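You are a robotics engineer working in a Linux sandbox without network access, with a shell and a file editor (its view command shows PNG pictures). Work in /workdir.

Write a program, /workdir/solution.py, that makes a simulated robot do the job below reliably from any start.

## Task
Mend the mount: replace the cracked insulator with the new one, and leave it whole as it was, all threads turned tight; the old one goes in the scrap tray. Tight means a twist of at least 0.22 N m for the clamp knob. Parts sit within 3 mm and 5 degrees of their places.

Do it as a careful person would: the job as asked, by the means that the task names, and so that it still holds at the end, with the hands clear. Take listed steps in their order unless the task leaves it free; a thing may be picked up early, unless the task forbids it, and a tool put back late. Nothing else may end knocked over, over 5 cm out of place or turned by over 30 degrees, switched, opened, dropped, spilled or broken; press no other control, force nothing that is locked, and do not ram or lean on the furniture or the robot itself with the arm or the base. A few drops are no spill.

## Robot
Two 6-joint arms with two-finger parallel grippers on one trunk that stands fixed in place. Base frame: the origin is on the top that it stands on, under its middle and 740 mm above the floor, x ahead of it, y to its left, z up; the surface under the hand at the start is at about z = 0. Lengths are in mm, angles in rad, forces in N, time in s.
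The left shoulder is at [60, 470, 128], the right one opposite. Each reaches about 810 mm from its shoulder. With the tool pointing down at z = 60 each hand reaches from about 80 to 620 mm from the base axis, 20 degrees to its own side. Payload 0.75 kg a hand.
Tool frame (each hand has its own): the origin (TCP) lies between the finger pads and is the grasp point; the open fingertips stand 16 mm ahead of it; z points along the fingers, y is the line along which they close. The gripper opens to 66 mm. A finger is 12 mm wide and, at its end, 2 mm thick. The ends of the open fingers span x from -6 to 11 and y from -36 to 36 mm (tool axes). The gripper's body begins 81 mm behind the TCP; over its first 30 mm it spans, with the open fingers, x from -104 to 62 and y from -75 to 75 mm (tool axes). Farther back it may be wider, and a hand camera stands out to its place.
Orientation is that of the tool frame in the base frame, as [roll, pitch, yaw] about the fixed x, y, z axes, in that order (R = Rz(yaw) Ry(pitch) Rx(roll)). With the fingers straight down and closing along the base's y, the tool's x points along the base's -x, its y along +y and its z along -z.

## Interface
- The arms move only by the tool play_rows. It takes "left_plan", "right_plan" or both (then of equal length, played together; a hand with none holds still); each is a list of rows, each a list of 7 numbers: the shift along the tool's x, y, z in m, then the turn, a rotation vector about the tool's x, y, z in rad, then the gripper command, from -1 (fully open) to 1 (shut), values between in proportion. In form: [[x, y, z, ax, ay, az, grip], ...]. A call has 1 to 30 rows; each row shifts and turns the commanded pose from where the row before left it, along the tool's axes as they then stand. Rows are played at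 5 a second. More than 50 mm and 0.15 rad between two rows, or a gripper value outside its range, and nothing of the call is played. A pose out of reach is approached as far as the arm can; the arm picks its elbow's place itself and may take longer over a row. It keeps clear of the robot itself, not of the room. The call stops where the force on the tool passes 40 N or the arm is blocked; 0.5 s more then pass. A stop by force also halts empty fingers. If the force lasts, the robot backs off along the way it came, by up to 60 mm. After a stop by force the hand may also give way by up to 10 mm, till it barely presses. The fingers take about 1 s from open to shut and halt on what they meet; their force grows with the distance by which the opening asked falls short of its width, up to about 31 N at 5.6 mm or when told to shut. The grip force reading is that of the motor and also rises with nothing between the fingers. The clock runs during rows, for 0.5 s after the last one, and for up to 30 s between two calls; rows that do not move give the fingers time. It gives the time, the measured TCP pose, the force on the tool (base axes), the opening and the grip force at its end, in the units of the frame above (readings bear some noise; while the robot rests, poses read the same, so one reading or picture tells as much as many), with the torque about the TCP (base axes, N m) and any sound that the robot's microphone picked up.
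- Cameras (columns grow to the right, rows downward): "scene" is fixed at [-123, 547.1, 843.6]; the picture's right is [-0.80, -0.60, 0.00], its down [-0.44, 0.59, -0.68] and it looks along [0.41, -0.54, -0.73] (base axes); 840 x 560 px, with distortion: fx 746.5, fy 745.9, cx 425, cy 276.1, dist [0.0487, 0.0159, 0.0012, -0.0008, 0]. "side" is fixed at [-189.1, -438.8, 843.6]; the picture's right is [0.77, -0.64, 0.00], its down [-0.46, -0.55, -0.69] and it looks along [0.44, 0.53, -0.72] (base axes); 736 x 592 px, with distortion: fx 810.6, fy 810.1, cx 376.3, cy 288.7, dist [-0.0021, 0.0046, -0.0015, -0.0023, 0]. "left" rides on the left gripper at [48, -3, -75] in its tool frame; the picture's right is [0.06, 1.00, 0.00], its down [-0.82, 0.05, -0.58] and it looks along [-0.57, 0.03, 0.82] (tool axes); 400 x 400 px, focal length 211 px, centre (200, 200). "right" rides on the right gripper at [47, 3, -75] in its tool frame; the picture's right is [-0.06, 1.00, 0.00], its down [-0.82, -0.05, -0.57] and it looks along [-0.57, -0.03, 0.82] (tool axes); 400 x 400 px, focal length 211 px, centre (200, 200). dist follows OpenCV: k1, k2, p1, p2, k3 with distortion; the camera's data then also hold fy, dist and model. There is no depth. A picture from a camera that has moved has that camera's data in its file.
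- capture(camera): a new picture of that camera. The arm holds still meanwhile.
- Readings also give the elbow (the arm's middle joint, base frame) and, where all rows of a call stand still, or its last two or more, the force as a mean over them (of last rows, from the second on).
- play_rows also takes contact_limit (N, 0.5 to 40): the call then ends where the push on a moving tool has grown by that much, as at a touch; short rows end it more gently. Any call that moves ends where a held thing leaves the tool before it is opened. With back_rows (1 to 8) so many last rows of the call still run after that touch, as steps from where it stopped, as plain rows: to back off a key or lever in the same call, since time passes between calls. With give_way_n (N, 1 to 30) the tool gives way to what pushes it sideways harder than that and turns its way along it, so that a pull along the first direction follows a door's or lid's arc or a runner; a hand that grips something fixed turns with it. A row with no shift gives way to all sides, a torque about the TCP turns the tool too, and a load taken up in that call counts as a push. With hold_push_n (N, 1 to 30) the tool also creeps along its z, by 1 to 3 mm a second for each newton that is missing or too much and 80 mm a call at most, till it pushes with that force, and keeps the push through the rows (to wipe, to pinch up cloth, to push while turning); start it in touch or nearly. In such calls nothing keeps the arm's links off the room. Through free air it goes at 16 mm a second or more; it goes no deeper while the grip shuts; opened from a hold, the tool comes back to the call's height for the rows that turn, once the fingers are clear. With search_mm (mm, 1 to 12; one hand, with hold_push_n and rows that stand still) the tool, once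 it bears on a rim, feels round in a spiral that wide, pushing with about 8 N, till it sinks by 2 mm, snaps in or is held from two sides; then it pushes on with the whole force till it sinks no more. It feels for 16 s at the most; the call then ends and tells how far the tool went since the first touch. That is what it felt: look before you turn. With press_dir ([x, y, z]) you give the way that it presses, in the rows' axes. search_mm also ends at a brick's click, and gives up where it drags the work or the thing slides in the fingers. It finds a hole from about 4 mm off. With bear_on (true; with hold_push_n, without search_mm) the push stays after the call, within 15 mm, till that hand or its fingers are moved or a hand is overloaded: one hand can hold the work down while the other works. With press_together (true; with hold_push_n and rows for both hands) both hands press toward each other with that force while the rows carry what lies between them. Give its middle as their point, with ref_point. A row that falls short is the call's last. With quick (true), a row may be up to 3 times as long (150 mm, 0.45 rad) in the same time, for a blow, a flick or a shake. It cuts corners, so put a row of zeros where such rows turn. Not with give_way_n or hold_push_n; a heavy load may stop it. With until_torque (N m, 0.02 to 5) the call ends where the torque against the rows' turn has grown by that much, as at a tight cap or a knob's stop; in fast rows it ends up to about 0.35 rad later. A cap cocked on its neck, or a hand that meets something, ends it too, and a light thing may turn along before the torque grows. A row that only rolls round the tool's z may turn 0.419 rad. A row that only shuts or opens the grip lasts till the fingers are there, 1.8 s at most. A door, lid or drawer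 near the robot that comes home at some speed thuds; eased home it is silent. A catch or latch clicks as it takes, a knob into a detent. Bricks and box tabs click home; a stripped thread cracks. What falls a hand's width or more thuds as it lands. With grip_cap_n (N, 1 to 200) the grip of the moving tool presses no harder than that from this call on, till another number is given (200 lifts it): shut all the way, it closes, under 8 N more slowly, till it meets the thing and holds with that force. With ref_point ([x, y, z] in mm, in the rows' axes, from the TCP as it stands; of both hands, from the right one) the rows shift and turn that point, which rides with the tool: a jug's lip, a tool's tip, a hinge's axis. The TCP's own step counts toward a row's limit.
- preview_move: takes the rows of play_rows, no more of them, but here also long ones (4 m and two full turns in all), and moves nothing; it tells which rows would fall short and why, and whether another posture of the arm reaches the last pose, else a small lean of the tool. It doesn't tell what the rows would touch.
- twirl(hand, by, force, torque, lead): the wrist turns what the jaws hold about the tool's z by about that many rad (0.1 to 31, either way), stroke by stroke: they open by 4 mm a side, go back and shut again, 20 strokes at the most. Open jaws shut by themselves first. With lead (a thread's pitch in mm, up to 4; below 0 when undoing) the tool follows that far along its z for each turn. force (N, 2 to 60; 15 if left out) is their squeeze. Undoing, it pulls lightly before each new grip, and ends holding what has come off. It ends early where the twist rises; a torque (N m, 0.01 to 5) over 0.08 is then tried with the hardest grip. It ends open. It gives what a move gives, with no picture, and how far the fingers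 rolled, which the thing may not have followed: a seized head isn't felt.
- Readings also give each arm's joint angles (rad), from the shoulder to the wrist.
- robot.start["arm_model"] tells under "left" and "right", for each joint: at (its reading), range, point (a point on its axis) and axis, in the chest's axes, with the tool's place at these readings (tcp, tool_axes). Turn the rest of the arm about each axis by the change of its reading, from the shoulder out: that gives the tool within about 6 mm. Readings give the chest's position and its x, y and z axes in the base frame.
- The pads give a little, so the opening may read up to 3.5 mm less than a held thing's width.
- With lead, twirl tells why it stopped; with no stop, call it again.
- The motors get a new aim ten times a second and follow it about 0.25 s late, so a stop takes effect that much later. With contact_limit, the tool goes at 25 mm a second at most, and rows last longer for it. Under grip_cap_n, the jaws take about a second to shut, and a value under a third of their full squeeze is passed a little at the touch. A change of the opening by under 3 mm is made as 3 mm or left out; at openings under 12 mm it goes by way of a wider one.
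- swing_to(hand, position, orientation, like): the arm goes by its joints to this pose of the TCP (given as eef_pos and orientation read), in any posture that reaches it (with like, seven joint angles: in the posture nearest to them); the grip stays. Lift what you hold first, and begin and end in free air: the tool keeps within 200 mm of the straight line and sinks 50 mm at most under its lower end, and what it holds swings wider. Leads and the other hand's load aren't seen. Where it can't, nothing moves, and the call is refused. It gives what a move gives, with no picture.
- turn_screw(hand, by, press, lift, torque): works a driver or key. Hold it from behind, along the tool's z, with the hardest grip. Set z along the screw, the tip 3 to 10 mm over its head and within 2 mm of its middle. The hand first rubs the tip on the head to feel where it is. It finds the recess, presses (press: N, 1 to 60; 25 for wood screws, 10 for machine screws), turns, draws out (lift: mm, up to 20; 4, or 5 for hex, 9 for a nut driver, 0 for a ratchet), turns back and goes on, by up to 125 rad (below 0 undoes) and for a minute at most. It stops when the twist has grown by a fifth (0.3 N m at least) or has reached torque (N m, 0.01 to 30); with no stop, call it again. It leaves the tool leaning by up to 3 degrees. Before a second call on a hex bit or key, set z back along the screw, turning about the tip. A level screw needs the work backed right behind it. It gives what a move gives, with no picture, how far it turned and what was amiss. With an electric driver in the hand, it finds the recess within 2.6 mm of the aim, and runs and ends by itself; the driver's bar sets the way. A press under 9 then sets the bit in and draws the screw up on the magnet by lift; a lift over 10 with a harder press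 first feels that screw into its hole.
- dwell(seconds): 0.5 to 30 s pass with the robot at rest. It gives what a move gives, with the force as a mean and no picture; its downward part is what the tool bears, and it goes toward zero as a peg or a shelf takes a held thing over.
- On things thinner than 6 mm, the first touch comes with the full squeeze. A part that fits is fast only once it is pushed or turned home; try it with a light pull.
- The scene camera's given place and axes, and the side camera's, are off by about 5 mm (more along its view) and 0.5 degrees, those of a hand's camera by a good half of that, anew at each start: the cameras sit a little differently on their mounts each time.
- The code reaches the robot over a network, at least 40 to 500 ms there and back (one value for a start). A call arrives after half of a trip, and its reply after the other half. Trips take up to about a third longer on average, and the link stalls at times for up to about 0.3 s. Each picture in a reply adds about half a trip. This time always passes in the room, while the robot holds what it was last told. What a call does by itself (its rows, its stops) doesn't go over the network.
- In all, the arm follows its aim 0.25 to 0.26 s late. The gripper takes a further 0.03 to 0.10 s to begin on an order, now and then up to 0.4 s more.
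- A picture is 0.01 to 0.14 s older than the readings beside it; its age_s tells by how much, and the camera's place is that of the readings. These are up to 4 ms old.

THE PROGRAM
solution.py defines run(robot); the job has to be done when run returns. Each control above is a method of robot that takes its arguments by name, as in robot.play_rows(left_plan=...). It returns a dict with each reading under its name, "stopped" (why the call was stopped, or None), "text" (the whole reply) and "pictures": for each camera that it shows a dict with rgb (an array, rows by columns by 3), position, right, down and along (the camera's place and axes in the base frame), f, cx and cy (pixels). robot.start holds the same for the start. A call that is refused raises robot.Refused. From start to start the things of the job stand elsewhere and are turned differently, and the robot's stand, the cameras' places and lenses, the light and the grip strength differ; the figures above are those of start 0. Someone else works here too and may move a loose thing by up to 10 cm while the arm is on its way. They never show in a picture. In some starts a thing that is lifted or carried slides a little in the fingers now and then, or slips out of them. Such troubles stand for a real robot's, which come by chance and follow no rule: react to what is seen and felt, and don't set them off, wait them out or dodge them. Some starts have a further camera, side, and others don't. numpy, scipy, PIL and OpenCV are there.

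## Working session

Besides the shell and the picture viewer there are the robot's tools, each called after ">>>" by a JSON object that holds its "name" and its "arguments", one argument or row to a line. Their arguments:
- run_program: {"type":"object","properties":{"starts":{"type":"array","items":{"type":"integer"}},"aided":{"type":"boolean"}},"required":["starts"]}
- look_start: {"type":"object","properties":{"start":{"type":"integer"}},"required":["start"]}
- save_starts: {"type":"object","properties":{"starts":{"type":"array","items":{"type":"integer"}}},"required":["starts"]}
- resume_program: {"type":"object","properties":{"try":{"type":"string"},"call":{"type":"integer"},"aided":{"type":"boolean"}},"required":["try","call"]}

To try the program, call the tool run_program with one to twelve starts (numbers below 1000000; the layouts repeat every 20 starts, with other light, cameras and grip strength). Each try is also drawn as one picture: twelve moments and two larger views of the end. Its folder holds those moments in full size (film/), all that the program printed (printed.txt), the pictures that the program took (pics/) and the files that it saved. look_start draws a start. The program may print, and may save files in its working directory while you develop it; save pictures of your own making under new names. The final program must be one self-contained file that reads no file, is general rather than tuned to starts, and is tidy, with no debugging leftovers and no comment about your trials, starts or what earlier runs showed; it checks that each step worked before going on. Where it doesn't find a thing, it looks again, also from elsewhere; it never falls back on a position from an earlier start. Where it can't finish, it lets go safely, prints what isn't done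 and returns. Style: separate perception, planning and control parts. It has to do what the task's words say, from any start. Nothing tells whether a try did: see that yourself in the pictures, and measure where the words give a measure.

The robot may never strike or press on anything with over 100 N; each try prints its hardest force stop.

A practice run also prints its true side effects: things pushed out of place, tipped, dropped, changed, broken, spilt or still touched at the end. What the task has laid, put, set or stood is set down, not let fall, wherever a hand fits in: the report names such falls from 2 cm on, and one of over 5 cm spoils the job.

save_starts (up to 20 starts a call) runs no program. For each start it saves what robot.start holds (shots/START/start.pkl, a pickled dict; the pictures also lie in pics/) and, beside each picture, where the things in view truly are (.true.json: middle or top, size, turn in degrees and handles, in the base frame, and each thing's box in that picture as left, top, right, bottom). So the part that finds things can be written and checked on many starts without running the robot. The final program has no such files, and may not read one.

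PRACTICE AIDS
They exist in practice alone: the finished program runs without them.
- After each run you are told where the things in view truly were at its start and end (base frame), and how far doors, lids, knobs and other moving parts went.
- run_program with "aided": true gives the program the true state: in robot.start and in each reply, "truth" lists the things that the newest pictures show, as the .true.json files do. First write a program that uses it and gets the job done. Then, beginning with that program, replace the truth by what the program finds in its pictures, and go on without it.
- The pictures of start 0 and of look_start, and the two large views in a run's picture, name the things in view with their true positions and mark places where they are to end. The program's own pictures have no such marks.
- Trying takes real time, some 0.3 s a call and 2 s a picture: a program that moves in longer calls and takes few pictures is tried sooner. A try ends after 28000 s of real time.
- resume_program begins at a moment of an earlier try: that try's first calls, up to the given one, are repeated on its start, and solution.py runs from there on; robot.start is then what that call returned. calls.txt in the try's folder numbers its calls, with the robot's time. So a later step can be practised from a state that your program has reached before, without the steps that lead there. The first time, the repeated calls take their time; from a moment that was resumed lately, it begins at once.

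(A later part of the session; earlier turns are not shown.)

```bash
cd /workdir && cat src/2_perception.py
```

```text
# =============================================================================
# Perception
# =============================================================================

EDGE_NOISE = 0.8      # px; allows for errors that the points of one edge have in common
EDGE_SPACING = 3.5    # px between the points that are measured
WIDE, NEAR, CLOSE = (12, 9, 6, 4, 2.5, 2), (7, 4.5, 3, 2), (4, 2.5, 2)   # px searched, pass by pass

Edges = namedtuple("Edges", "points pixels normals expected")
Fit = namedtuple("Fit", "pose twist information support count")
Sighting = namedtuple("Sighting", "pose score")


def nearest(image, pixels):
    column = np.clip(np.round(pixels[..., 0]), 0, image.shape[1] - 1).astype(int)
    row = np.clip(np.round(pixels[..., 1]), 0, image.shape[0] - 1).astype(int)
    return image[row, column]


def sample(image, pixels):
    pixels = pixels.astype(np.float32)
    return cv2.remap(image, pixels[..., 0], pixels[..., 1], cv2.INTER_LINEAR, borderMode=cv2.BORDER_REPLICATE)


class View:
    """A picture with its camera. Its pose starts as the one that was reported."""

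    def __init__(self, picture):
        self.colour = cv2.GaussianBlur(picture["rgb"].astype(np.float32), (0, 0), 0.6)
        self.focal = np.array([picture["f"], picture.get("fy", picture["f"])])
        self.centre = np.array([picture["cx"], picture["cy"]]) - 0.5
        self.distortion = picture.get("dist")
        self.pose = frame(squared_up([picture["right"], picture["down"], picture["along"]]), picture["position"])
        self.open = np.zeros(self.colour.shape[:2], np.uint8)
        self.open[3:-3, 3:-3] = 1
        self.tint = self._tints()
        self.shows_mount = self.shows_load = False

    def _tints(self):
        """The picture in the terms of TINTS, with the camera's colour cast taken out."""
        pixels = self.colour[::4, ::4].reshape(-1, 3)
        grey = pixels[(pixels.min(1) > 0.65 * pixels.max(1)) & (pixels.sum(1) > np.median(pixels.sum(1)))]
        white = np.median(grey, axis=0) if len(grey) > 50 else np.full(3, 150.0)
        red, green, blue = np.moveaxis(self.colour * (160 / white), -1, 0)
        total = red + green + blue + 30
        return np.dstack([(red - green) / total, (green - blue) / total, 0.2 * np.log(total / 510)]).astype(np.float32)

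    @property
    def eye(self):
        return self.pose[:3, 3]

    def project(self, points, pose=None):
        local = carry(inverse(self.pose if pose is None else pose), points)
        depth = np.maximum(local[..., 2], 1e-3)
        x, y = np.clip(local[..., 0] / depth, -4, 4), np.clip(local[..., 1] / depth, -4, 4)
        if self.distortion is not None:
            k1, k2, p1, p2, k3 = self.distortion
            r2 = np.minimum(x * x + y * y, 1.5)
            gain = 1 + k1 * r2 + k2 * r2 ** 2 + k3 * r2 ** 3
            x, y = (x * gain + 2 * p1 * x * y + p2 * (r2 + 2 * x * x),
                    y * gain + 2 * p2 * x * y + p1 * (r2 + 2 * y * y))
        return np.stack([x, y], -1) * self.focal + self.centre

    def shows(self, pixels):
        """Whether these pixels lie in the picture and clear of the fingers."""
        return nearest(self.open, pixels) > 0

    def hide_fingers(self, camera_on_hand, width):
        rows, columns = self.open.shape
        fingers = np.zeros_like(self.open)
        for side, border in ((-1, -50), (1, columns + 50)):
            back, *tip, root = self.project(finger_outline(side, width), camera_on_hand)
            bottom = tip[-1] + (root - tip[-1]) * (rows - tip[-1][1]) / (root[1] - tip[-1][1]) - (side * 25, 0)
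            corners = [(border, back[1] - 12), back, *tip, root, bottom, (border, rows)]
            cv2.fillPoly(fingers, [np.round(corners).astype(np.int32)], 1)
        self.open[cv2.dilate(fingers, np.ones((7, 7), np.uint8)) > 0] = 0

    def sharpen(self, pixels, normals):
        """Move edge points to where the colour is half way between its two sides."""
        steps = np.arange(-2.5, 2.51, 0.25)
        colours = sample(self.colour, pixels[:, None] + steps[:, None] * normals[:, None])
        after = colours[:, -2:].mean(1, keepdims=True)
        contrast = colours[:, :2].mean(1, keepdims=True) - after
        share = ((colours - after) * contrast).sum(-1) / ((contrast ** 2).sum(-1) + 1)
        share = np.clip(share, -0.1, 1.1)
        return pixels + ((share[:, 1:] + share[:, :-1]).sum(1) / 8 - 2.5)[:, None] * normals


def predict_edges(view, thing, others):
    """Points on the thing's edges that the view should show, with normals and the changes of tint across them."""
    local_eye = carry(inverse(thing.pose), view.eye)
    step = EDGE_SPACING * np.linalg.norm(thing.middle() - view.eye) / view.focal[0]
    lines = [edge for solid in thing.shape.solids if solid.crisp for edge in solid.edges(local_eye, step)]
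    points, tangents = (np.vstack(part) for part in zip(*lines))
    rays = carry(thing.pose, points) - view.eye
    distance = np.linalg.norm(rays, axis=1)
    across = unit(np.cross(rays, tangents @ thing.pose[:3, :3].T)) * (distance / view.focal[0])[:, None]
    probes = np.vstack([rays + offset * across for offset in (-2.5, -0.02, 0.02, 2.5)])
    depth, stuff, owner = (part.reshape(4, -1) for part in first_hit([thing, *others], view.eye, probes))
    in_front = (depth - 1) * distance
    pixels = view.project(view.eye + rays)
    normals = unit(view.project(view.eye + rays + across) - pixels)
    along = unit(view.project(view.eye + rays + 0.1 * tangents @ thing.pose[:3, :3].T) - pixels)
    normals = unit(normals - along * (normals * along).sum(1, keepdims=True))
    shown = ((stuff[1] != stuff[2]) & (stuff[0] == stuff[1]) & (stuff[2] == stuff[3])
             & (in_front[1:3] > -3).all(0) & ((owner == 0) | (in_front > -8)).all(0) & view.shows(pixels))
    changes = np.array([table[stuff[2]] - table[stuff[1]] for table in (TINT_TABLE, GLARE_TABLE)])
    changes *= (stuff[1:3] != GLAZE).all(0)[:, None]
    return points[shown], pixels[shown], normals[shown], changes[:, shown]


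def edge_strength(difference, changes):
    """How much a difference of tints looks like one of the expected changes. If none is expected, any will do."""
    plain, glaring = ((difference * unit(change)).sum(-1) for change in changes)
    faint = np.linalg.norm(changes[0], axis=-1) < 0.05
    return np.where(faint, np.linalg.norm(difference * (0.5, 0.5, 2), axis=-1), np.maximum(plain, glaring))


def measure_edges(view, thing, others, reach):
    """Look for each predicted edge point within reach pixels across its edge."""
    points, pixels, normals, changes = predict_edges(view, thing, others)
    if not len(points):
        return Edges(points, pixels, normals, 0)
    steps = np.arange(-reach - 1, reach + 1.01, 0.5)
    probes = pixels[:, None] + steps[:, None] * normals[:, None]
    tints = sample(view.tint, probes)
    strength = edge_strength(tints[:, 4:] - tints[:, :-4], changes[:, :, None]) * view.shows(probes[:, 2:-2])
    best = (strength * (1 - 0.4 * (steps[2:-2] / reach) ** 2)).argmax(1)
    every = np.arange(len(points))
    found = strength[every, best] > np.maximum(0.018, 0.12 * np.linalg.norm(changes, axis=2).min(0))
    pixels = view.sharpen(probes[every, best + 2], normals)
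    return Edges(points[found], pixels[found], normals[found], len(points))


def fit_pose(views, thing, covariance, others=(), riders=(), reaches=NEAR, start=None):
    """Lay a thing's edges onto the pictures.

    The covariance tells how far the thing may be from its believed pose, in its own axes.
    Others and riders only hide edges or lie behind them; riders move with the thing.
    """
    prior = np.linalg.inv(covariance)
    twist = np.zeros(6) if start is None else to_twist(inverse(thing.pose) @ start)
    nudges = np.diag([1e-2] * 3 + [1e-4] * 3)
    for reach in reaches:
        pose = thing.pose @ from_twist(twist)
        around = [*others, *(rider.at(pose @ inverse(thing.pose) @ rider.pose) for rider in riders)]
        found = [measure_edges(view, thing.at(pose), around, reach) for view in views]
        if sum(len(edges.points) for edges in found) < 6:
            return Fit(thing.pose, np.zeros(6), np.zeros((6, 6)), 0.0, 0)

        def misses(trial):
            moved = thing.pose @ from_twist(trial)
            return np.hstack([((view.project(carry(moved, edges.points)) - edges.pixels) * edges.normals).sum(1)
                              for view, edges in zip(views, found)])

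        for _ in range(4):
            miss = misses(twist)
            slopes = np.array([(misses(twist + nudge) - miss) / nudge.sum() for nudge in nudges]).T
            weights = 1 / (1 + (miss / (0.3 * reach)) ** 2) / max(EDGE_NOISE, 0.3 * reach) ** 2
            information = slopes.T @ (slopes * weights[:, None])
            twist = twist - np.linalg.solve(information + prior, slopes.T @ (weights * miss) + prior @ twist)
    count = int((abs(misses(twist)) < 1.5).sum())
    return Fit(thing.pose @ from_twist(twist), twist, information, count / sum(edges.expected for edges in found), count)


def find_camera_on_hand(view, reported, width):
    """Where the camera truly sits in the tool frame, from the outline of the open fingers.

    Gives the pose and its covariance, or None if the fingers do not stand out from what lies behind them.
    """
    points, tangents, insides = [], [], []
    for side in (-1, 1):
        back, outer, near, far, root = finger_outline(side, width)
        for start, end, first, last in ((outer, back, 0.1, 0.8), (near, far, 0.2, 0.8), (far, root, 0.08, 0.9)):
            points.append(start + np.linspace(first, last, 10)[:, None] * (end - start))
            tangents.append(np.tile(unit(end - start), (10, 1)))
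            insides.append(np.tile((3, side * (width / 2 + 2), 0), (10, 1)))
    points, tangents, insides = np.vstack(points), np.vstack(tangents), np.vstack(insides)
    pixels = view.project(points, reported)
    normals = unit(view.project(points + tangents, reported) - pixels)[:, ::-1] * (1, -1)
    normals *= np.sign(((pixels - view.project(insides, reported)) * normals).sum(1))[:, None]
    brightness = view.tint[..., 2].copy()
    shifts = np.mgrid[-22:23, -22:23].reshape(2, -1).T
    for finger in (slice(0, 30), slice(30, 60)):
        tried = pixels[finger] + shifts[:, None]
        rise = sample(brightness, tried + 2 * normals[finger]) - sample(brightness, tried - 2 * normals[finger])
        pixels[finger] += shifts[np.minimum(rise, 0.15).sum(1).argmax()]
    steps = np.arange(-6, 6.01, 0.5)
    profile = sample(brightness, pixels[:, None] + steps[:, None] * normals[:, None])
    pixels = view.sharpen(pixels + steps[2:-2][(profile[:, 4:] - profile[:, :-4]).argmax(1), None] * normals, normals)
    leeway = np.array([2.0, 2.0, 4.0, 0.005, 0.005, 0.005])

    def misses(scaled):
        found = view.project(points, reported @ from_twist(scaled * leeway))
        return np.r_[((found - pixels) * normals).sum(1) / EDGE_NOISE, scaled]

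    result = least_squares(misses, np.zeros(6), loss="soft_l1")
    if (abs(result.fun[:60]) < 1).reshape(6, 10).mean(1).min() < 0.6:
        return None
    covariance = np.linalg.inv(result.jac.T @ result.jac) * np.outer(leeway, leeway)
    return reported @ from_twist(result.x * leeway), covariance


def resembles(tints, stuff):
    """Whether each tint could be that of the stuff, in any light."""
    expected = TINT_TABLE[stuff]
    full, chroma = np.linalg.norm(expected[..., :2], axis=-1), np.linalg.norm(tints[..., :2], axis=-1)
    along = (tints[..., :2] * unit(expected[..., :2])).sum(-1)
    coloured = (along > 0.3 * full) & (along > 0.85 * chroma)
    dark = expected[..., 2] < -0.1
    grey = (chroma < np.where(dark, 0.15, 0.1)) & ((tints[..., 2] < -0.1) == dark)
    return np.where(full > 0.15, coloured, grey)


def count_colour(views, thing, others):
    """How many points of a thing have its colour, and how many are seen. A glare on its glaze is left out."""
    grid = np.mgrid[-0.4:0.41:0.1, -0.4:0.41:0.1, 0.2:0.81:0.3].reshape(3, -1).T
    points, counts = carry(thing.pose, grid * thing.shape.size), np.zeros(2)
    for view in views:
        _, stuff, owner = first_hit([thing, *others], view.eye, points - view.eye)
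        pixels = view.project(points)
        alike = resembles(nearest(view.tint, pixels), np.where(stuff == GLAZE, thing.shape.solids[0].stuff, stuff))
        seen = (owner == 0) & (alike | (stuff != GLAZE)) & view.shows(pixels)
        counts += (alike & seen).sum(), seen.sum()
    return counts


def search(view, thing, others, centre, radius, yaws, count=4):
    """The poses near a level place at which a thing's edges best match the picture, best first.

    The thing's pose tells how it rests and how high, with its middle over the origin.
    """
    spacing = max(2.0, 2.5 * np.linalg.norm(np.r_[centre, 0] - view.eye) / view.focal[0])
    offsets = sheet((-radius, radius), (-radius, radius), 0, spacing)
    places = np.r_[centre, 0] + offsets[np.linalg.norm(offsets, axis=1) <= radius]
    middles = places + thing.middle()
    pixels = view.project(middles)
    coloured = resembles(view.tint, thing.shape.solids[0].stuff) & (view.open > 0)
    gaps = nearest(cv2.distanceTransform((~coloured).astype(np.uint8), cv2.DIST_L2, 3), pixels)
    half_width = 0.5 * thing.shape.size[0] * view.focal[0] / np.linalg.norm(middles - view.eye, axis=1)
    taken = [np.linalg.norm(middles - other.middle(), axis=1) < 25 for other in others if other.shape.is_round]
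    places = places[view.shows(pixels) & (gaps < half_width) & ~np.any(taken, axis=0)]
    if not len(places):
        return []
    tint = cv2.GaussianBlur(view.tint, (0, 0), 1.0)
    patches = np.unique(np.round((places[:, :2] - centre) / 50), axis=0, return_inverse=True)[1].ravel()
    found = []
    for yaw in yaws:
        turned = turn(0, 0, yaw) @ thing.pose
        for patch in range(patches.max() + 1):
            here = places[patches == patch]
            trial = thing.at(shift(*here[np.linalg.norm(here - here.mean(0), axis=1).argmin()]) @ turned)
            points, _, normals, changes = predict_edges(view, trial, others)
            if len(points) < 12:
                continue
            some = np.linspace(0, len(points) - 1, min(len(points), 60)).astype(int)
            pixels = view.project(carry(turned, points[some]) + here[:, None])
            difference = sample(tint, pixels + 2 * normals[some]) - sample(tint, pixels - 2 * normals[some])
            full = np.maximum(0.04, 0.5 * np.linalg.norm(changes[0, some], axis=1))
            scores = (np.clip(edge_strength(difference, changes[:, some]) / full, -0.5, 1) * view.shows(pixels)).sum(1)
            found.append((scores.max() / (len(some) + 8), shift(*here[scores.argmax()]) @ turned))
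    poses = []
    for _, pose in sorted(found, key=lambda entry: -entry[0]):
        if len(poses) < count and all(apart(pose, other) > 15 for other in poses):
            poses.append(pose)
    return poses


def judge(views, thing, fit, others):
    """From 0 to 1, how surely the pictures show the thing at its fitted pose."""
    alike, seen = count_colour(views, thing.at(fit.pose), others)
    return fit.support * min(1, fit.count / 25) * min(1, 2 * (alike + 1) / (seen + 1))


def triangulate(first, second):
    """Points of the room that two pictures of a hand camera both show as corners."""
    greys = [view.colour.mean(2) for view in (first, second)]
    inner = cv2.erode(first.open, np.ones((11, 11), np.uint8))
    corners = cv2.goodFeaturesToTrack(greys[0], 500, 0.01, 6, mask=inner)
    if corners is None:
        return np.zeros((0, 3))
    patch = np.mgrid[-5:6, -5:6].reshape(2, -1).T
    depths = 1 / np.linspace(1 / 900, 1 / 120, 200)
    points = []
    for pixels in corners + patch:
        rays = np.c_[(pixels - first.centre) / first.focal, np.ones(len(patch))]
        tried = carry(first.pose, depths[:, None, None] * rays)
        seen = second.project(tried)
        own, other = sample(greys[0], pixels[None]), sample(greys[1], seen)
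        likeness = unit(other - other.mean(1, keepdims=True)) @ unit(own - own.mean())[0] * second.shows(seen).all(1)
        best = likeness.argmax()
        rivals = likeness[abs(np.arange(len(depths)) - best) > 8]
        if likeness[best] > max(0.85, rivals.max() + 0.1) and 0 < best < len(depths) - 1:
            points.append(tried[best].mean(0))
    points = np.reshape(points, (-1, 3))
    return points[(np.linalg.norm(points[:, None] - points, axis=-1) < 45).sum(1) >= 4]


def flattened(points):
    """The points, with those that lie about one upright or slanting sheet put right onto it."""
    terms, near = np.c_[points[:, 1:], np.ones(len(points))], np.ones(len(points), bool)
    for reach in (150, 60, 25, 12, 8):
        if near.sum() < 20:
            return points
        miss = points[:, 0] - terms @ np.linalg.lstsq(terms[near], points[near, 0], rcond=None)[0]
        near = abs(miss) < reach
    return points - np.outer(miss * (abs(miss) < 25), (1, 0, 0))


class HandEye:
    """Where a hand and its camera truly are for given joint readings.

    A Kalman filter learns the errors from pictures of the mount, which is fixed. They are: the arm's stand,
    the zeros of its joints, a sag that changes as it moves, and the camera's seat on the hand.
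    """

    STAND, ZEROS, SAG, CAMERA = (slice(start, start + 6) for start in (0, 6, 12, 18))
    SAG_SPREAD = spread([1.2] * 3, [0.005] * 3)
    PICTURE_SPREAD = spread([0.15] * 3, [0.0015] * 3)

    def __init__(self, chain, reported_camera):
        self.chain, self.reported_camera = chain, reported_camera
        self.errors = np.zeros(24)
        self.covariance = spread([8, 8, 1.5, 0.003, 0.003, 0.015], [0.012, 0.012, 0.017, 0.035, 0.035, 0.07],
                                 np.zeros(6), [2, 2, 4], [0.005] * 3)
        self.covariance[self.SAG, self.SAG] = self.SAG_SPREAD
        self.knows_fingers = self.knows_mount = False

    def _stand(self, errors):
        return shift(*self.chain.shoulder) @ from_twist(errors[self.STAND]) @ shift(*-self.chain.shoulder)

    def tool(self, joints, errors=None):
        errors = self.errors if errors is None else errors
        return nudged(self._stand(errors) @ self.chain.forward(joints + errors[self.ZEROS])[0], errors[self.SAG])

    def camera_on_hand(self, errors=None):
        return self.reported_camera @ from_twist((self.errors if errors is None else errors)[self.CAMERA])

    def camera(self, joints, errors=None):
        return self.tool(joints, errors) @ self.camera_on_hand(errors)

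    def joints_for(self, goal):
        unsagged = nudged(goal, -self.errors[self.SAG])
        return self.chain.solve(inverse(self._stand(self.errors)) @ unsagged) - self.errors[self.ZEROS]

    def moved(self, distance):
        kept = np.exp(-distance / 800)
        self.errors[self.SAG] *= kept
        self.covariance[self.SAG] *= kept
        self.covariance[:, self.SAG] *= kept
        self.covariance[self.SAG, self.SAG] += (1 - kept ** 2) * self.SAG_SPREAD

    def learn_fingers(self, view, width):
        found = find_camera_on_hand(view, self.reported_camera, width)
        if found:
            slopes = np.eye(24)[self.CAMERA]
            gain = self.covariance @ slopes.T @ np.linalg.inv(slopes @ self.covariance @ slopes.T + found[1])
            self.errors += gain @ (to_twist(inverse(self.reported_camera) @ found[0]) - slopes @ self.errors)
            self.covariance -= gain @ slopes @ self.covariance
            self.knows_fingers = True

    def _slopes(self, joints, pose):
        """How each error would seem to move a thing at this pose, in the thing's axes."""
        believed = inverse(pose) @ self.camera(joints)
        return np.array([to_twist(believed @ inverse(self.camera(joints, self.errors + nudge)) @ pose) / 1e-4
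                         for nudge in 1e-4 * np.eye(24)]).T

    def leeway(self, joints, pose):
        """The covariance of where a thing at this pose may seem to be."""
        slopes = self._slopes(joints, pose)
        return slopes @ self.covariance @ slopes.T + self.PICTURE_SPREAD

    def learn(self, joints, pose, fit):
        """Take in the fit of a fixed thing that was made with its leeway."""
        link, leeway = self.covariance @ self._slopes(joints, pose).T, self.leeway(joints, pose)
        self.errors += link @ np.linalg.solve(leeway, fit.twist)
        self.covariance -= link @ fit.information @ np.linalg.solve(np.eye(6) + leeway @ fit.information, link.T)
        self.covariance = (self.covariance + self.covariance.T) / 2
        self.knows_mount = True
```

```bash
cd /workdir && cat src/3_observer.py
```

```text
SURE, CERTAIN = 0.55, 0.85   # scores from which a thing counts as seen, and as seen beyond doubt
BENCH_MIDDLE, BENCH_RADIUS = np.array([180.0, 0.0]), 450.0
FLAT, PROPPED, ANYHOW = (0.7, 0.008), (2.0, 0.03), (12.0, 0.2)   # how unsure a thing's height and lean are


def spins_freely(thing):
    return thing.shape.is_round and abs(thing.pose[2, 2]) > 0.96


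def loose_spread(thing, level, height, lean):
    """How far a loose thing may be from its believed pose."""
    yaw = 0.001 if spins_freely(thing) else 2 * level / thing.shape.size[1]
    return in_own_axes(spread([level, level, height], [lean, lean, yaw]), thing.pose)


def all_yaws(thing):
    return [0.0] if spins_freely(thing) else np.arange(-12, 12) * np.pi / (12 if thing.shape.is_round else 24)


class Observer:
    """What is known of the bench, kept up to date from pictures. The mount's plate anchors all poses."""

    def __init__(self, robot):
        self.robot = robot
        self.plate = None
        self.things = []
        self.relief = np.zeros((0, 3))   # points on tall things of unknown shape

    def without(self, *things):
        return [thing for thing in self.things if thing not in things and not thing.lost]

    # ---- taking pictures

    def fixed_views(self):
        """New pictures of the fixed cameras, shifted to agree with the mount where they show it."""
        views = [View(self.robot.capture(camera=name)["pictures"][name])
                 for name in ("scene", "side") if name in self.robot.start["pictures"]]
        for view in views if self.plate else []:
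            fit = fit_pose([view], self.plate, spread([9, 9, 0.5], [0.002, 0.002, 0.01]),
                           riders=self.without(self.plate), reaches=WIDE)
            if fit.support > 0.4:
                view.pose = self.plate.pose @ inverse(fit.pose) @ view.pose
        return views

    def look(self, arm):
        """A picture of the hand's camera. It corrects where the hand is, and where its load is."""
        view = View(self.robot.capture(camera=arm.side)["pictures"][arm.side])
        eye = arm.hand_eye
        arm.joints = arm.chain.solve(view.pose @ inverse(eye.reported_camera))
        if not eye.knows_fingers and arm.load is None and arm.width > 60:
            eye.learn_fingers(view, arm.width)
        view.hide_fingers(eye.camera_on_hand(), arm.width)
        view.pose = eye.camera(arm.joints)
        view.shows_mount = self.plate is not None and self._take_bearings(arm, view)
        view.shows_load = arm.load is not None and self._measure_load(arm, view)
        return view

    def _take_bearings(self, arm, view):
        eye, plate = arm.hand_eye, self.plate
        held = [arm.load.at(arm.pose @ arm.grasp)] if arm.load else []
        riders = self.without(plate, arm.load)
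        leeway = eye.leeway(arm.joints, plate.pose)
        doubt = np.sqrt(np.trace(leeway[:3, :3])) * view.focal[0] / np.linalg.norm(plate.middle() - view.eye)
        starts = [None]
        if doubt > 6 and not eye.knows_mount:
            yaws = yaw_of(plate.pose) + np.radians(np.arange(-9, 10, 3))
            starts += search(view, plate.at(np.eye(4)), held, plate.pose[:2, 3], 60, yaws)
        fits = [fit_pose([view], plate, leeway, held, riders, WIDE if doubt > 2 else NEAR, start) for start in starts]
        fit = max(fits, key=lambda fit: fit.count * fit.support)
        if fit.support < 0.6 or fit.count < (25 if eye.knows_mount else 55):
            return False
        eye.learn(arm.joints, plate.pose, fit)
        view.pose = eye.camera(arm.joints)
        return True

    def _measure_load(self, arm, view):
        load, others = arm.load, self.without(arm.load)
        load.pose = arm.pose @ arm.grasp
        for slide, pitch, reaches, enough in ((1.0, 0.015, CLOSE, 0.8), (4.0, 0.06, WIDE, SURE), (8.0, 0.2, WIDE, 0.7)):
            leeway = in_own_axes(spread([slide, 0.7, slide], [0.012, pitch, 0.001 if load.shape.is_round else 0.02]),
                                 arm.grasp)
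            fit = fit_pose([view], load, leeway, others, reaches=reaches)
            if fit.support > enough:
                arm.grasp, load.pose = inverse(arm.pose) @ fit.pose, fit.pose
                return True
        return False

    # ---- what gravity tells

    def gap_under(self, thing, pose):
        """How far a thing at this pose would fall; below 0 if it would be sunk into something."""
        points = carry(pose, thing.shape.skin)
        gaps = np.sort(points[:, 2] - heights_at(self.without(thing), points))
        grazing = np.sum(gaps[:len(gaps) // 10] < -6)
        return min(gaps[grazing], points[:, 2].min())

    def rested(self, thing, pose):
        """The pose made square if it nearly is, and lowered onto what is just under it."""
        shape, lean = thing.shape, lean_of(pose)
        rest = min(shape.rests, key=lambda rest: abs(rest - lean))
        square = abs(rest - lean) < (0.2 if shape.is_round else 0.045)
        if square or shape.is_round:
            yaw = yaw_of(pose) if square and rest != ON_SIDE else np.arctan2(pose[0, 2], -pose[1, 2])
            turned = upright(*carry(pose, shape.middle), yaw) @ turn(rest if square else lean, 0, 0)
            pose = turned @ shift(*-shape.middle)
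        gap = self.gap_under(thing, pose)
        return raised(pose, -gap) if abs(gap) < 5 else pose

    # ---- checking on things

    def confirm(self, view, thing, level=6.0):
        """Whether the picture shows a loose thing about where it is believed to be. If so, its pose is corrected."""
        others, resting = self.without(thing), thing.at(self.rested(thing, thing.pose))
        square = abs(resting.pose[2, :3]).max() > 0.9999
        leeway = loose_spread(resting, level, *(FLAT if square else PROPPED))
        fit = fit_pose([view], resting, leeway, others, reaches=WIDE if level > 3 else NEAR)
        if judge([view], thing, fit, others) < SURE:
            return False
        thing.pose = fit.pose
        return True

    def on_studs(self, view, part):
        """Whether the picture shows a part at its seat, and a knob at any height. If so, its pose is noted."""
        others = self.without(part)
        rise = (STUD_TOP - KNOB_SEAT) / 2 if part.shape is KNOB else 0.0
        leeway = spread([0.8, 0.8, 1 + rise], [0.008] * 3)
        fit = fit_pose([view], part.at(raised(part.seat, rise)), leeway, others)
        height = fit.pose[2, 3] - part.seat[2, 3]
        if judge([view], part, fit, others) < SURE or apart(fit.pose, part.seat) > 3 or abs(height - rise) > rise + 3:
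            return False
        part.pose = raised(part.seat, np.clip(height, 0, 2 * rise))
        part.mounted, part.lost = True, False
        return True

    def looks_bare(self, view, thing, pose):
        """Whether the bench is bare where the thing is to rest, as far as the picture shows it."""
        level = upright(*pose[:2, 3], 0, yaw_of(pose))
        extent = carry(inverse(level) @ pose, thing.shape.skin)[:, :2]
        points = carry(level, sheet(*np.c_[extent.min(0) - 8, extent.max(0) + 8], 0, 7))
        pixels = view.project(points)
        seen = view.shows(pixels) & (first_hit(self.without(), view.eye, points - view.eye)[2] < 0)
        tints = nearest(view.tint, pixels)
        strange = (np.linalg.norm(tints[:, :2], axis=1) > 0.12) | (tints[:, 2] < -0.17)
        return (strange & seen).sum() <= 3 + 0.1 * seen.sum()

    def tell_cracked(self, views, insulators):
        """The one of two insulators that is burnt black and not red, or None if the pictures leave a doubt."""
        red, seen = np.transpose([count_colour(views, old, self.without(old)) for old in insulators])
        shares = red / np.maximum(seen, 1)
        return insulators[shares.argmin()] if seen.min() >= 60 and np.ptp(shares) > 0.35 else None

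    # ---- searching

    def _recognise(self, views, thing, centre, radius, tumbled, shunned=()):
        """The likeliest pose of a loose thing near a level place. The first picture suggests poses, all judge them."""
        shape, others, best = thing.shape, self.without(thing), Sighting(None, 0.0)
        places = [(0, centre, radius)]
        if tumbled and np.linalg.norm(self.plate.middle()[:2] - centre) < radius + 120:
            near = (centre, radius) if radius < 120 else (self.plate.middle()[:2], 120)
            places += [(level, *near) for level in (PLATE_TOP, 40, HOLDER_SEAT, STUD_TOP)]
        for level, centre, radius in places:
            for rest in shape.rests if tumbled else [UPRIGHT]:
                resting = thing.at(raised(shape.grounded(turn(rest, 0, 0)), level))
                for pose in search(views[0], resting, others, centre, radius, all_yaws(resting)):
                    trial = thing.at(pose)
                    if any(np.linalg.norm(trial.middle()[:2] - place) < 30 for place in shunned):
                        continue
                    leeway = loose_spread(trial, 6.0, *(ANYHOW if tumbled else FLAT))
                    fit = fit_pose(views[:1], trial, leeway, others, reaches=WIDE if tumbled else NEAR)
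                    if len(views) > 1:
                        fit = fit_pose(views, trial, leeway, others, reaches=WIDE, start=fit.pose)
                    gap = self.gap_under(thing, fit.pose)
                    if gap > -12:
                        score = judge(views, thing, fit, others) - np.clip(0.03 * (abs(gap) - 3), 0, 0.3)
                        best = max(best, Sighting(fit.pose, score), key=lambda sighting: sighting.score)
            if best.score > CERTAIN:
                break
        return best

    def spot(self, views, thing, centre=BENCH_MIDDLE, radius=BENCH_RADIUS, tumbled=False, shunned=()):
        """Whether one of the pictures shows a thing within the radius. If so, its pose is noted."""
        sightings = [self._recognise([view], thing, centre, radius, tumbled, shunned) for view in views]
        return self._note(thing, max(sightings, key=lambda sighting: sighting.score))

    def examine(self, views, thing):
        """Whether pictures from several sides agree on how a thing lies near its pose. If so, that is noted."""
        sightings = [self._recognise(order, thing, thing.middle()[:2], 50, True) for order in (views, views[::-1])]
        return self._note(thing, max(sightings, key=lambda sighting: sighting.score))

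    def _note(self, thing, sighting):
        if sighting.score < SURE:
            return False
        pose = self.rested(thing, sighting.pose)
        if lean_of(pose) < 1 and pose[:3, 0] @ thing.pose[:3, 0] < 0:
            pose = pose @ turn(0, 0, np.pi)
        thing.pose, thing.lost, thing.mounted = pose, False, False
        if thing not in self.things:
            self.things.append(thing)
        return True

    def spot_mount(self, views, parts):
        """Look for the mount, which has these parts at these seats, and note it and them."""
        plate, best = Thing("mount", PLATE), Sighting(None, 0.0)
        leeway = spread([6, 6, 0.3], [0.001, 0.001, 0.08])
        for view in views:
            for pose in search(view, plate, [], BENCH_MIDDLE, 300, all_yaws(plate)):
                riders = [part.at(pose @ seat) for part, seat in parts.items()]
                fit = fit_pose([view], plate.at(pose), leeway, riders=riders)
                riders = [part.at(fit.pose @ seat) for part, seat in parts.items()]
                best = max(best, Sighting(fit.pose, judge([view], plate, fit, riders)), key=lambda s: s.score)
            if best.score > 0.7:
                break
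        if best.score < 0.45:
            return False
        plate.pose = upright(*best.pose[:2, 3], 0, yaw_of(best.pose))
        for part, seat in parts.items():
            part.pose = part.seat = plate.pose @ seat
            part.mounted = True
        self.plate, self.things = plate, [plate, *parts]
        return True

    def add_relief(self, first, second):
        points = triangulate(first, second)
        on_mount = (abs(carry(inverse(self.plate.pose), points)) < (65, 125, 135)).all(1)
        tall = points[(points[:, 2] > 65) & (points[:, 2] < 300) & ~on_mount]
        self.relief = flattened(np.vstack([self.relief, tall]))
```

```bash
cd /workdir && cat src/4_planning.py
```

```text
# =============================================================================
# Planning
# =============================================================================

OPEN = 66.0
LOOKOUT_HEIGHT = 250.0
MOST_TILT = np.radians(50)   # of the hand near the bench

Grip = namedtuple("Grip", "grasp opening")


def hand_points(width=OPEN):
    """Points of the hand's underside in the tool frame: fingers from the tips up, camera, rail and the box behind."""
    half = width / 2
    finger = np.vstack([sheet((-6, 11), (half, half + 3), 16), sheet((-8, 12), (half, half + 6), 8),
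                        sheet((-10, 13), (half, half + 10), 0), sheet((-14, 15), (half, half + 17), -16),
                        sheet((-24, 24), (half, half + 30), -44)])
    return np.vstack([finger, finger * (1, -1, 1), sheet((30, 66), (-15, 15), -62, 15),
                      sheet((-36, 36), (-75, 75), -68, 18), sheet((-106, -40), (-28, 28), -92, 18)])


def usual_grasp(shape):
    """The pose of a standing thing in the tool frame when it is held from above by its middle."""
    return inverse(hand_down(0, 0, shape.grip_z, np.pi / 2))


def width_held(shape, grasp):
    return shape.size[2 if abs(grasp[1, 2]) > 0.7 else 0]


def same_looking_turns(shape):
    return np.arange(0, 2 * np.pi, np.pi / 12 if shape.is_round else np.pi)


def stands(thing):
    return lean_of(thing.pose) < 0.6


class Terrain:
    """How high things stand on the bench, cell by cell, and the same widened by some margins."""

    CELL, CORNER, CELLS = 2.0, np.array([-200.0, -660.0]), (480, 660)
    PLACES = CORNER + CELL * np.moveaxis(np.indices(CELLS), 0, -1)
    MARGINS = (0, 2, 4, 8, 16, 28)
    STEEPEST = 1.8   # a tall thing of unknown shape is taken to spread at this slope below its points
    # As discs (x, radius, top): the robot's foot with its mast, which leans back, and the stand of an arm.
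    TRUNK = [(0, 52, 60), (0, 42, 110)] + [(30 - 0.3 * z, 24, z) for z in range(130, 520, 25)]
    STAND = [(0, 108, 10), (0, 72, 90), (0, 50, 180), (-90, 62, 85), (-140, 62, 85), (-190, 62, 85)]

    def __init__(self, ground, things):
        height = ground.copy()
        for thing in things:
            near = (abs(self.PLACES - thing.middle()[:2]) < 0.7 * thing.shape.size.max() + 8).all(-1)
            height[near] = np.maximum(height[near], heights_at([thing], self.PLACES[near]))
        self.heights = {0: height}
        for last, margin in zip(self.MARGINS, self.MARGINS[1:]):
            disc = cv2.getStructuringElement(cv2.MORPH_ELLIPSE, (1 + 2 * int((margin - last) / self.CELL),) * 2)
            self.heights[margin] = cv2.dilate(self.heights[last], disc)

    @classmethod
    def ground(cls, relief, shoulders):
        """The heights of what never moves: the robot's own parts and the tall things."""
        height = np.zeros(cls.CELLS, np.float32)
        xs, ys = np.moveaxis(cls.PLACES, -1, 0)
        for x, y, z in relief:
            np.maximum(height, z - cls.STEEPEST * np.hypot(xs - x, ys - y), out=height)
        for (x, y, _), discs in [((0, 0, 0), cls.TRUNK)] + [(place, cls.STAND) for place in shoulders]:
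            for ahead, radius, top in discs:
                np.maximum(height, top * (np.hypot(xs - x - ahead, ys - y) < radius), out=height)
        return height

    def overlap(self, points, margin):
        """How far a set of points (the last but one axis) would have to rise to be clear with this margin."""
        cells = np.clip(np.round((points[..., :2] - self.CORNER) / self.CELL).astype(int), 0, np.subtract(self.CELLS, 1))
        return (self.heights[margin][cells[..., 0], cells[..., 1]] - points[..., 2]).max(-1)

    def room(self, points):
        """The widest margin with which a set of points is clear; below 0 if it is not clear at all."""
        return np.max([np.where(self.overlap(points, margin) < 1, margin, -20) for margin in self.MARGINS], axis=0)


def can_work_at(chain, place):
    """Whether the arm can pick at this level place, and lift what it picked."""
    return min(chain.slack(np.r_[place[:2], z]) for z in (20, 140)) > 0


# ---- holding things

def grasps_for(thing):
    """The ways to hold a thing as it lies, each with its merit. The best let it be put down more upright."""
    shape = thing.shape
    spins = [turn(0, 0, angle) for angle in same_looking_turns(shape)]
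    if stands(thing):
        pitches = [0] if thing.mounted else [0, 0.5, -0.5]
        return [(shift(0, 0, 8) @ turn(0, pitch, 0) @ shift(0, 0, -8) @ usual_grasp(shape) @ spin, -120 * abs(pitch))
                for pitch in pitches for spin in spins]
    back = max(4.0, (21 - shape.middle[2]) * np.sqrt(2))
    approaches = [(slant, side) for slant in np.radians([45, 90, 135, 180]) for side in (np.pi / 2, -np.pi / 2)]
    approaches += [(ON_SIDE, 0), (ON_SIDE, np.pi)] * shape.is_round
    grasps = []
    for slant, side in approaches:
        for spin in spins:
            held = spin @ shift(*shape.middle) @ turn(slant, 0, 0) @ hand_down(0, 0, back, side)
            hand, righting = thing.pose @ held, slant < lean_of(thing.pose) - 0.1 and not np.isclose(slant % ON_SIDE, 0)
            camera_above = hand[2, 0] > -0.3
            if abs(hand[2, 1]) < 0.2 and camera_above and tilt_of(hand) < (MOST_TILT if righting else 0.75):
                grasps.append((inverse(held), 100 * righting))
    return grasps


def plan_grip(terrain, chain, thing, facing, righting_only=False):
    """How to take a thing so that the fingers have the most room, or None if they have none.

    Among equals, the hand keeps the side by which it held the thing before, and then has its yaw nearest to facing.
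    """
    best = (-np.inf, None)
    for grasp, merit in grasps_for(thing):
        hand, width = thing.pose @ inverse(grasp), width_held(thing.shape, grasp)
        if merit + 60 < best[0] or (righting_only and merit <= 0):
            continue
        if not (chain.can_take(hand) and chain.can_take(at_height(hand, thing.top() + 45))):
            continue
        merit += 7 * (thing.last_grasp is not None and grasp[:3, 0] @ thing.last_grasp[:3, 0] > 0)
        for opening in (OPEN, width + 14, width + 6):
            room = min(terrain.room(carry(hand, hand_points(opening))), (opening - width) / 2 - 1)
            if room >= 0:
                score = min(room, 6) * 3 + room + merit - 2 * abs(wrapped(hand_yaw(hand) - facing))
                best = max(best, (score, Grip(grasp, opening)), key=lambda entry: entry[0])
    return best[1]


def plan_shove(terrain, chain, thing):
    """The poses between which the shut fingers push a wedged thing to where it can be taken, or None."""
    skin, middle = thing.skin(), thing.middle()
    for distance in range(30, 151, 15):
        for yaw in yaw_of(thing.pose) + same_looking_turns(thing.shape):
            way = heading(yaw + np.pi / 2)
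            behind = skin[(skin - middle) @ way < ((skin - middle) @ way).min() + 8]
            place = middle + way * (((behind - middle) @ way).min() - 18)
            start = hand_down(*place[:2], max(0, behind[:, 2].min()) + 18, yaw)
            start = min(start, start @ turn(0, 0, np.pi), key=lambda hand: abs(chain.spin(place, hand_yaw(hand))))
            end = shift(*way * (distance + 12)) @ start
            steps = np.linspace(0, distance, 12)[:, None, None] * way
            blocked = max(terrain.overlap(carry(start, hand_points(0)) + steps, 2).max(),
                          terrain.overlap(skin + steps, 0).max() - max(0, terrain.overlap(skin, 0)) - 3)
            freed = shift(*(middle + distance * way)[:2], 0) @ thing.shape.grounded(
                upright(0, 0, 0, yaw_of(thing.pose)) if stands(thing) else thing.pose)
            if (blocked < 1 and chain.can_take(start) and chain.can_take(end)
                    and terrain.room(carry(freed, thing.shape.skin)) >= 0
                    and plan_grip(terrain, chain, thing.at(freed), yaw)):
                return start, end
    return None


def plan_turn(terrain, chain, shape, pose, grasp, facing):
    """Of the poses at which a held thing looks the same, the one that leaves the hand the most room.

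    Among equals, a long thing is not turned, and the hand's yaw is nearest to facing. Gives the hand's pose or None.
    """
    points, best = hand_points(), (-np.inf, None)
    for angle in same_looking_turns(shape):
        hand = pose @ turn(0, 0, angle) @ inverse(grasp)
        if chain.can_take(hand):
            merit = 7 * (angle == 0 and not shape.is_round) - 2 * abs(wrapped(hand_yaw(hand) - facing))
            best = max(best, (min(terrain.room(carry(hand, points)), 16) + merit, hand), key=lambda entry: entry[0])
    return best[1]


def plan_rest(shape, grasp):
    """The most upright way in which a held thing can be put down, as its pose over the origin."""
    held = FINGERS_DOWN @ grasp
    rest = next((rest for rest in shape.rests if abs(lean_of(held) - rest) < MOST_TILT), UPRIGHT)
    return shape.grounded(turn(*unit(np.cross(held[:3, 2], (0, 0, 1))) * (lean_of(held) - rest)) @ held)


def can_be_righted(terrain, chain, thing):
    """Whether a lying thing can be taken so as to put it down more upright, even if it rolls a little."""
    return all(plan_grip(terrain, chain, thing.at(nudged(thing.pose, twist)), 0, righting_only=True)
               for twist in [(18, 0, 0, 0, 0, 0.1), (-18, 0, 0, 0, 0, -0.1), (0, 18, 0, 0, 0, -0.1), (0, -18, 0, 0, 0, 0.1)])


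def plan_spot(terrain, chains, thing, grasp, shunned):
    """A free place for a held thing at which all these arms can take it, as its pose there, or None.

    Shunned tells for level places what it costs to take them.
    """
    rest = plan_rest(thing.shape, grasp)
    places = np.mgrid[50:430:12.0, -380:381:12.0, 0:1].reshape(3, -1).T
    for chain in chains:
        places = places[(chain.slack(places + (0, 0, 20)) > 0) & (chain.slack(places + (0, 0, 140)) > 0)]
    cost = np.linalg.norm(places[:, :2] - thing.middle()[:2], axis=1) + shunned(places)
    points = np.vstack([carry(rest @ inverse(grasp), hand_points()), carry(rest, thing.shape.skin[::2])])
    points[:, 2] = np.maximum(points[:, 2], 0)
    yaws = np.arange(-np.pi, np.pi, np.pi / 6)
    totals = []
    for yaw in yaws:
        room = terrain.room(carry(turn(0, 0, yaw), points) + places[:, None])
        spin = np.max([abs(chain.spin(places, yaw + hand_yaw(rest @ inverse(grasp)))) for chain in chains], axis=0)
        totals.append(np.where((room >= 4) & (spin < Chain.MOST_SPIN - 0.2), cost + 12 * (28 - room) + 10 * spin, np.inf))
    for turned, at in zip(*np.unravel_index(np.argsort(totals, axis=None)[:1500], np.shape(totals))):
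        put = thing.at(upright(*places[at], yaws[turned]) @ rest)
        if (totals[turned][at] < np.inf
                and all(chains[0].can_take(raised(put.pose, by) @ inverse(grasp)) for by in (0, 70))
                and (stands(put) or can_be_righted(terrain, chains[0], put))):
            return put.pose
    return None


# ---- getting about

def lifted_clear(terrain, chain, stops, points, ceiling):
    """The poses, raised as far as it takes to swing these points through them clear of everything, or None."""
    height = min(stop[2, 3] for stop in stops)
    while height <= min(ceiling, 40 + max(chain.lifted(stop, ceiling)[2, 3] for stop in stops)):
        route = [chain.lifted(stop, height) for stop in stops]
        joints = [chain.solve(stop) for stop in route]
        path = [chain.forward(angles)[0] for leg in zip(joints, joints[1:]) for angles in np.linspace(*leg, 30)]
        short = 14 + terrain.overlap(np.vstack([carry(pose, points) for pose in path]), 8)
        if short <= 0:
            return route
        height += np.clip(short, 6, 40)
    return None


def plan_route(terrain, chain, start, goal, points):
    """Poses that the hand swings through, from right above the start to right above the goal, or None.

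    The way is direct if it can be low, else it goes round by one more pose.
    """
    ends = np.array([start[:3, 3], goal[:3, 3]])
    spins = chain.spin(ends, np.array([hand_yaw(start), hand_yaw(goal)]))
    places = np.vstack([ends, ends.mean(0) + sheet((-120, 120), (-120, 120), 0, 65)])
    places = places[chain.slack(places) > 0]
    places = places[np.linalg.norm(places[:, None] - ends, axis=-1).sum(1).argsort()]
    ways = [[start, goal]] + [[start, hand_down(*place, chain.bearing(place) + spin), goal]
                              for place in places for spin in (*spins, spins.mean())]
    for ceiling in (max(190, *ends[:, 2]) + 20, 330):
        for stops in ways:
            route = lifted_clear(terrain, chain, stops, points, ceiling)
            if route:
                return route
    return None


def plan_stroke(terrain, chain, place):
    """The least and the greatest yaw between which the hand can roll freely at a knob, or None."""
    yaws = chain.bearing(place) + np.arange(-2.7, 2.71, 0.15)
    points = np.array([carry(hand_down(*place, yaw), hand_points(54)) for yaw in yaws])
    runs, count = ndimage.label(terrain.overlap(points, 16) <= 0)
    if not count:
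        return None
    free = yaws[runs == 1 + np.bincount(runs)[1:].argmax()]
    return free[0], free[-1]


def plan_lookouts(terrain, chain, place, height=LOOKOUT_HEIGHT):
    """Poses from which the hand's camera sees a level place, each from another side."""
    points, poses = hand_points(), []
    for yaw in chain.bearing(place) + np.radians([0, 100, -100, 50, -50, 150, -150]):
        for distance in np.array([0.7, 0.45, 0.95, 0.2]) * height:
            pose = hand_down(*(place - distance * heading(yaw))[:2], height, yaw)
            if chain.can_take(pose) and terrain.room(carry(raised(pose, -20), points)) >= 16:
                poses.append(pose)
                break
    return poses
```

```bash
cd /workdir && cat src/5_control.py
```

```text
# =============================================================================
# Control
# =============================================================================

class Setback(Exception):
    """A step went wrong and may be tried again."""


class Failure(Exception):
    """The job cannot go on."""


class Lag:
    """How far each soft joint rests from its command: a sag, and a friction against the way it last went.

    A small Kalman filter for each joint learns the sag, and by what factor the friction is off.
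    """

    FRICTION = np.array([2.5, 4, 8, 2.5, 4, 3]) * 1e-3
    FRICTION_PER_MM = np.array([0, 3.4, 0, 0, 0, 0]) * 1e-5   # it grows as the arm reaches out
    NOISE = 0.0025

    def __init__(self, chain):
        self.chain = chain
        self.state = np.tile((0.0, 1.0), (6, 1))
        self.covariance = np.tile(spread(0.01, 0.3), (6, 1, 1))

    def _terms(self, joints, way):
        reach = np.linalg.norm(self.chain.forward(joints)[0][:2, 3] - self.chain.shoulder[:2])
        return np.c_[np.ones(6), way * (self.FRICTION + reach * self.FRICTION_PER_MM)]

    def command_for(self, joints, way=0):
        """The commanded pose at which the joints stop at these angles, each coming the way of its sign."""
        return self.chain.forward(joints + (self._terms(joints, way) * self.state).sum(1))[0]

    def moved(self, distance):
        self.covariance += spread(min(0.015, 0.001 + 5e-5 * distance), 0.01)

    def learn(self, joints, lag, change):
        """Take in the lag after a move through free air that changed the joints by so much."""
        slid = abs(change) > 0.003
        beyond_sag = lag - self.state[:, 0]
        terms = self._terms(joints, np.sign(np.where(slid, change, beyond_sag)))
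        telling = slid | (abs(beyond_sag) > abs(terms[:, 1] * self.state[:, 1]))
        link = np.einsum("jab,jb->ja", self.covariance, terms)
        gain = link * (telling / ((link * terms).sum(1) + self.NOISE ** 2))[:, None]
        self.state += gain * (lag - (terms * self.state).sum(1))[:, None]
        self.state[:, 1] = np.clip(self.state[:, 1], 0.3, 2.5)
        self.covariance -= gain[:, :, None] * link[:, None, :]


class Arm:
    """One arm. Its commands make up for the lag of its joints."""

    RUN_UP = np.array([14, 48, 33, 18, 33, 20]) * 1e-3   # enough to get each joint sliding

    def __init__(self, robot, side):
        self.robot, self.side = robot, side
        start = robot.start
        self.chain = Chain(start["arm_model"][side], np.array(start["chest position"]))
        self.lag = Lag(self.chain)
        measured = self._read(start)
        self.hand_eye = HandEye(self.chain, inverse(measured) @ View(start["pictures"][side]).pose)
        # At rest, the shoulder hangs a little below a command that has the fingers straight down.
        droop = self.chain.forward(self.joints)[1][3:, 1] @ np.cross(measured[:3, 2], (0, 0, -1))
        self.command = self.chain.forward(self.joints + (0, droop, 0, 0, 0, 0))[0]
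        self.home = hand_down(self.chain.shoulder[0] + 215, self.chain.shoulder[1], 305, 0)
        self.opening = OPEN
        self.load, self.grasp = None, None

    @property
    def pose(self):
        return self.hand_eye.tool(self.joints)

    def _read(self, reply):
        self.reply = reply
        self.width = reply[self.side + "_width"]
        self.force, self.torque = (np.array(reply[self.side + name]) for name in ("_wrist_force", "_torque"))
        axes = Rotation.from_euler("xyz", reply[self.side + "_orientation"]).as_matrix()
        pose = frame(axes, reply[self.side + "_eef_pos"])
        self.joints = self.chain.solve(pose)
        return pose

    def _play(self, poses, **limits):
        """Send the command through these poses, a row each. Gives why it was stopped, if it was."""
        joints_before, stopped = self.joints, None
        for first in range(0, len(poses), 30):
            rows = []
            for pose in poses[first:first + 30]:
                step = to_twist(inverse(self.command) @ pose) / (1000, 1000, 1000, 1, 1, 1)
                rows.append([*step.tolist(), float(1 - 2 * self.opening / OPEN)])
                self.command = pose
            reply = self.robot.play_rows(**{self.side + "_plan": rows}, **limits)
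            measured, stopped = self._read(reply), reply["stopped"]
            if "commanded pose is now the measured" in reply["text"]:
                self.command = measured
            elif "out of reach" in reply["text"]:
                self.command, stopped = self.lag.command_for(self.joints), stopped or "out of reach"
            if stopped:
                break
        if self.load and "left the tool" in (stopped or ""):
            self.width = 0.0
        distance = abs(self.joints - joints_before) @ (400, 400, 300, 150, 150, 30)
        self.hand_eye.moved(distance)
        self.lag.moved(distance)
        if self.load:
            self.load.pose = self.pose @ self.grasp
        return stopped

    def _follow(self, path, free=True, way=None, **limits):
        """Take the joints through these angles. Free is false where the hand may meet something."""
        before = self.joints
        ways = np.clip(np.diff([before, *path], axis=0) * len(path) / 0.002, -1, 1)
        poses = [self.lag.command_for(joints, own if way is None else way) for joints, own in zip(path, ways)]
        stopped = self._play(self._bridged(poses) + poses[-1:] * (1 if free else 2), **limits)
        if free and not stopped:
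            change = ways[-1] * abs(self.joints - before) if way is None else way
            self.lag.learn(self.joints, self.chain.solve(self.command) - self.joints, change)
        return stopped

    def _bridged(self, poses):
        """The poses, with more between any two that are too far apart for one row."""
        result = []
        for start, end in zip([self.command, *poses], poses):
            way = to_twist(inverse(start) @ end)
            count = 1 + int(max(np.linalg.norm(way[:3]) / 45, np.linalg.norm(way[3:]) / 0.145))
            result += [between(start, end, (row + 1) / count) for row in range(count)]
        return result

    def aim(self, goal, step=20.0, free=True, **limits):
        """One straight move."""
        start = self.pose
        way = to_twist(inverse(start) @ goal)
        count = 1 + int(max(np.linalg.norm(way[:3]) / step, np.linalg.norm(way[3:]) / 0.12))
        path = [self.hand_eye.joints_for(between(start, goal, (row + 1) / count)) for row in range(count)]
        return self._follow(path, free, **limits)

    def swing(self, goal):
        """One move through free air, with all joints turning evenly."""
        end = self.hand_eye.joints_for(goal)
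        coarse = [self.chain.forward(joints)[0] for joints in np.linspace(self.joints, end, 21)]
        steps = np.array([to_twist(inverse(a) @ b) for a, b in zip(coarse, coarse[1:])])
        count = 1 + int(20 * max(np.linalg.norm(steps[:, :3], axis=1).max() / 25,
                                 np.linalg.norm(steps[:, 3:], axis=1).max() / 0.13))
        self._expect_free(self._follow(np.linspace(self.joints, end, count + 1)[1:]))

    def _expect_free(self, stopped):
        self.check_load()
        if stopped:
            raise Setback(f"the {self.side} hand was stopped ({stopped})")

    def _settle(self, goal):
        """Back off upward and come in again, for joints that stick make no small steps."""
        joints = self.hand_eye.joints_for(goal)
        way = np.sign(self.hand_eye.joints_for(raised(goal, -10)) - joints)
        sideways = self.chain.forward(joints)[1][:3]
        way[[0, 3, 5]] = 1, -np.sign(sideways[:, 0] @ sideways[:, 3]), 1
        shares = (0.6, 1, 1, 0.8, 0.6, 0.4, 0.2, 0)
        return self._follow([joints - share * way * self.RUN_UP for share in shares], way=way)

    def is_at(self, goal, level, height):
        pose = self.pose
        angle = np.linalg.norm(rotation_vector(goal[:3, :3] @ pose[:3, :3].T))
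        return apart(pose, goal) < level and abs(pose[2, 3] - goal[2, 3]) < height and angle < 0.015 * level

    def reach(self, goal, level=0.6, height=1.5, step=20.0, **limits):
        """Go straight to a pose in free air, and correct till the hand is within these distances of it."""
        for attempt in range(6):
            if self.is_at(goal, level, height):
                break
            finely = level < 2 and (attempt > 0 or self.is_at(goal, 4, 4))
            self._expect_free(self._settle(goal) if finely else self.aim(goal, step, **limits))

    def relax(self, rows=2):
        """Stop pushing or pulling."""
        self._play(self._bridged([self.lag.command_for(self.joints)] * rows))

    def set_opening(self, opening):
        self.opening = opening
        self.relax(4)

    def roll(self, angle, step=0.4, lead=0.0, rest=0, **limits):
        """Turn the hand about its fingers' line, anticlockwise as seen from above; it rises by lead a turn."""
        count = 1 + int(abs(angle) / step)
        angles = [*np.linspace(0, angle, count + 1)[1:], *[angle] * rest]
        return self._play([self.command @ shift(0, 0, -lead * a / (2 * np.pi)) @ turn(0, 0, -a) for a in angles],
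                          **limits)

    def holds(self, width):
        return abs(self.width - width) < 4.5

    def check_load(self):
        if self.load and not self.holds(width_held(self.load.shape, self.grasp)):
            thing, self.load = self.load, None
            thing.lost = True
            raise Setback(f"the {thing.name} slipped out of the fingers")
```

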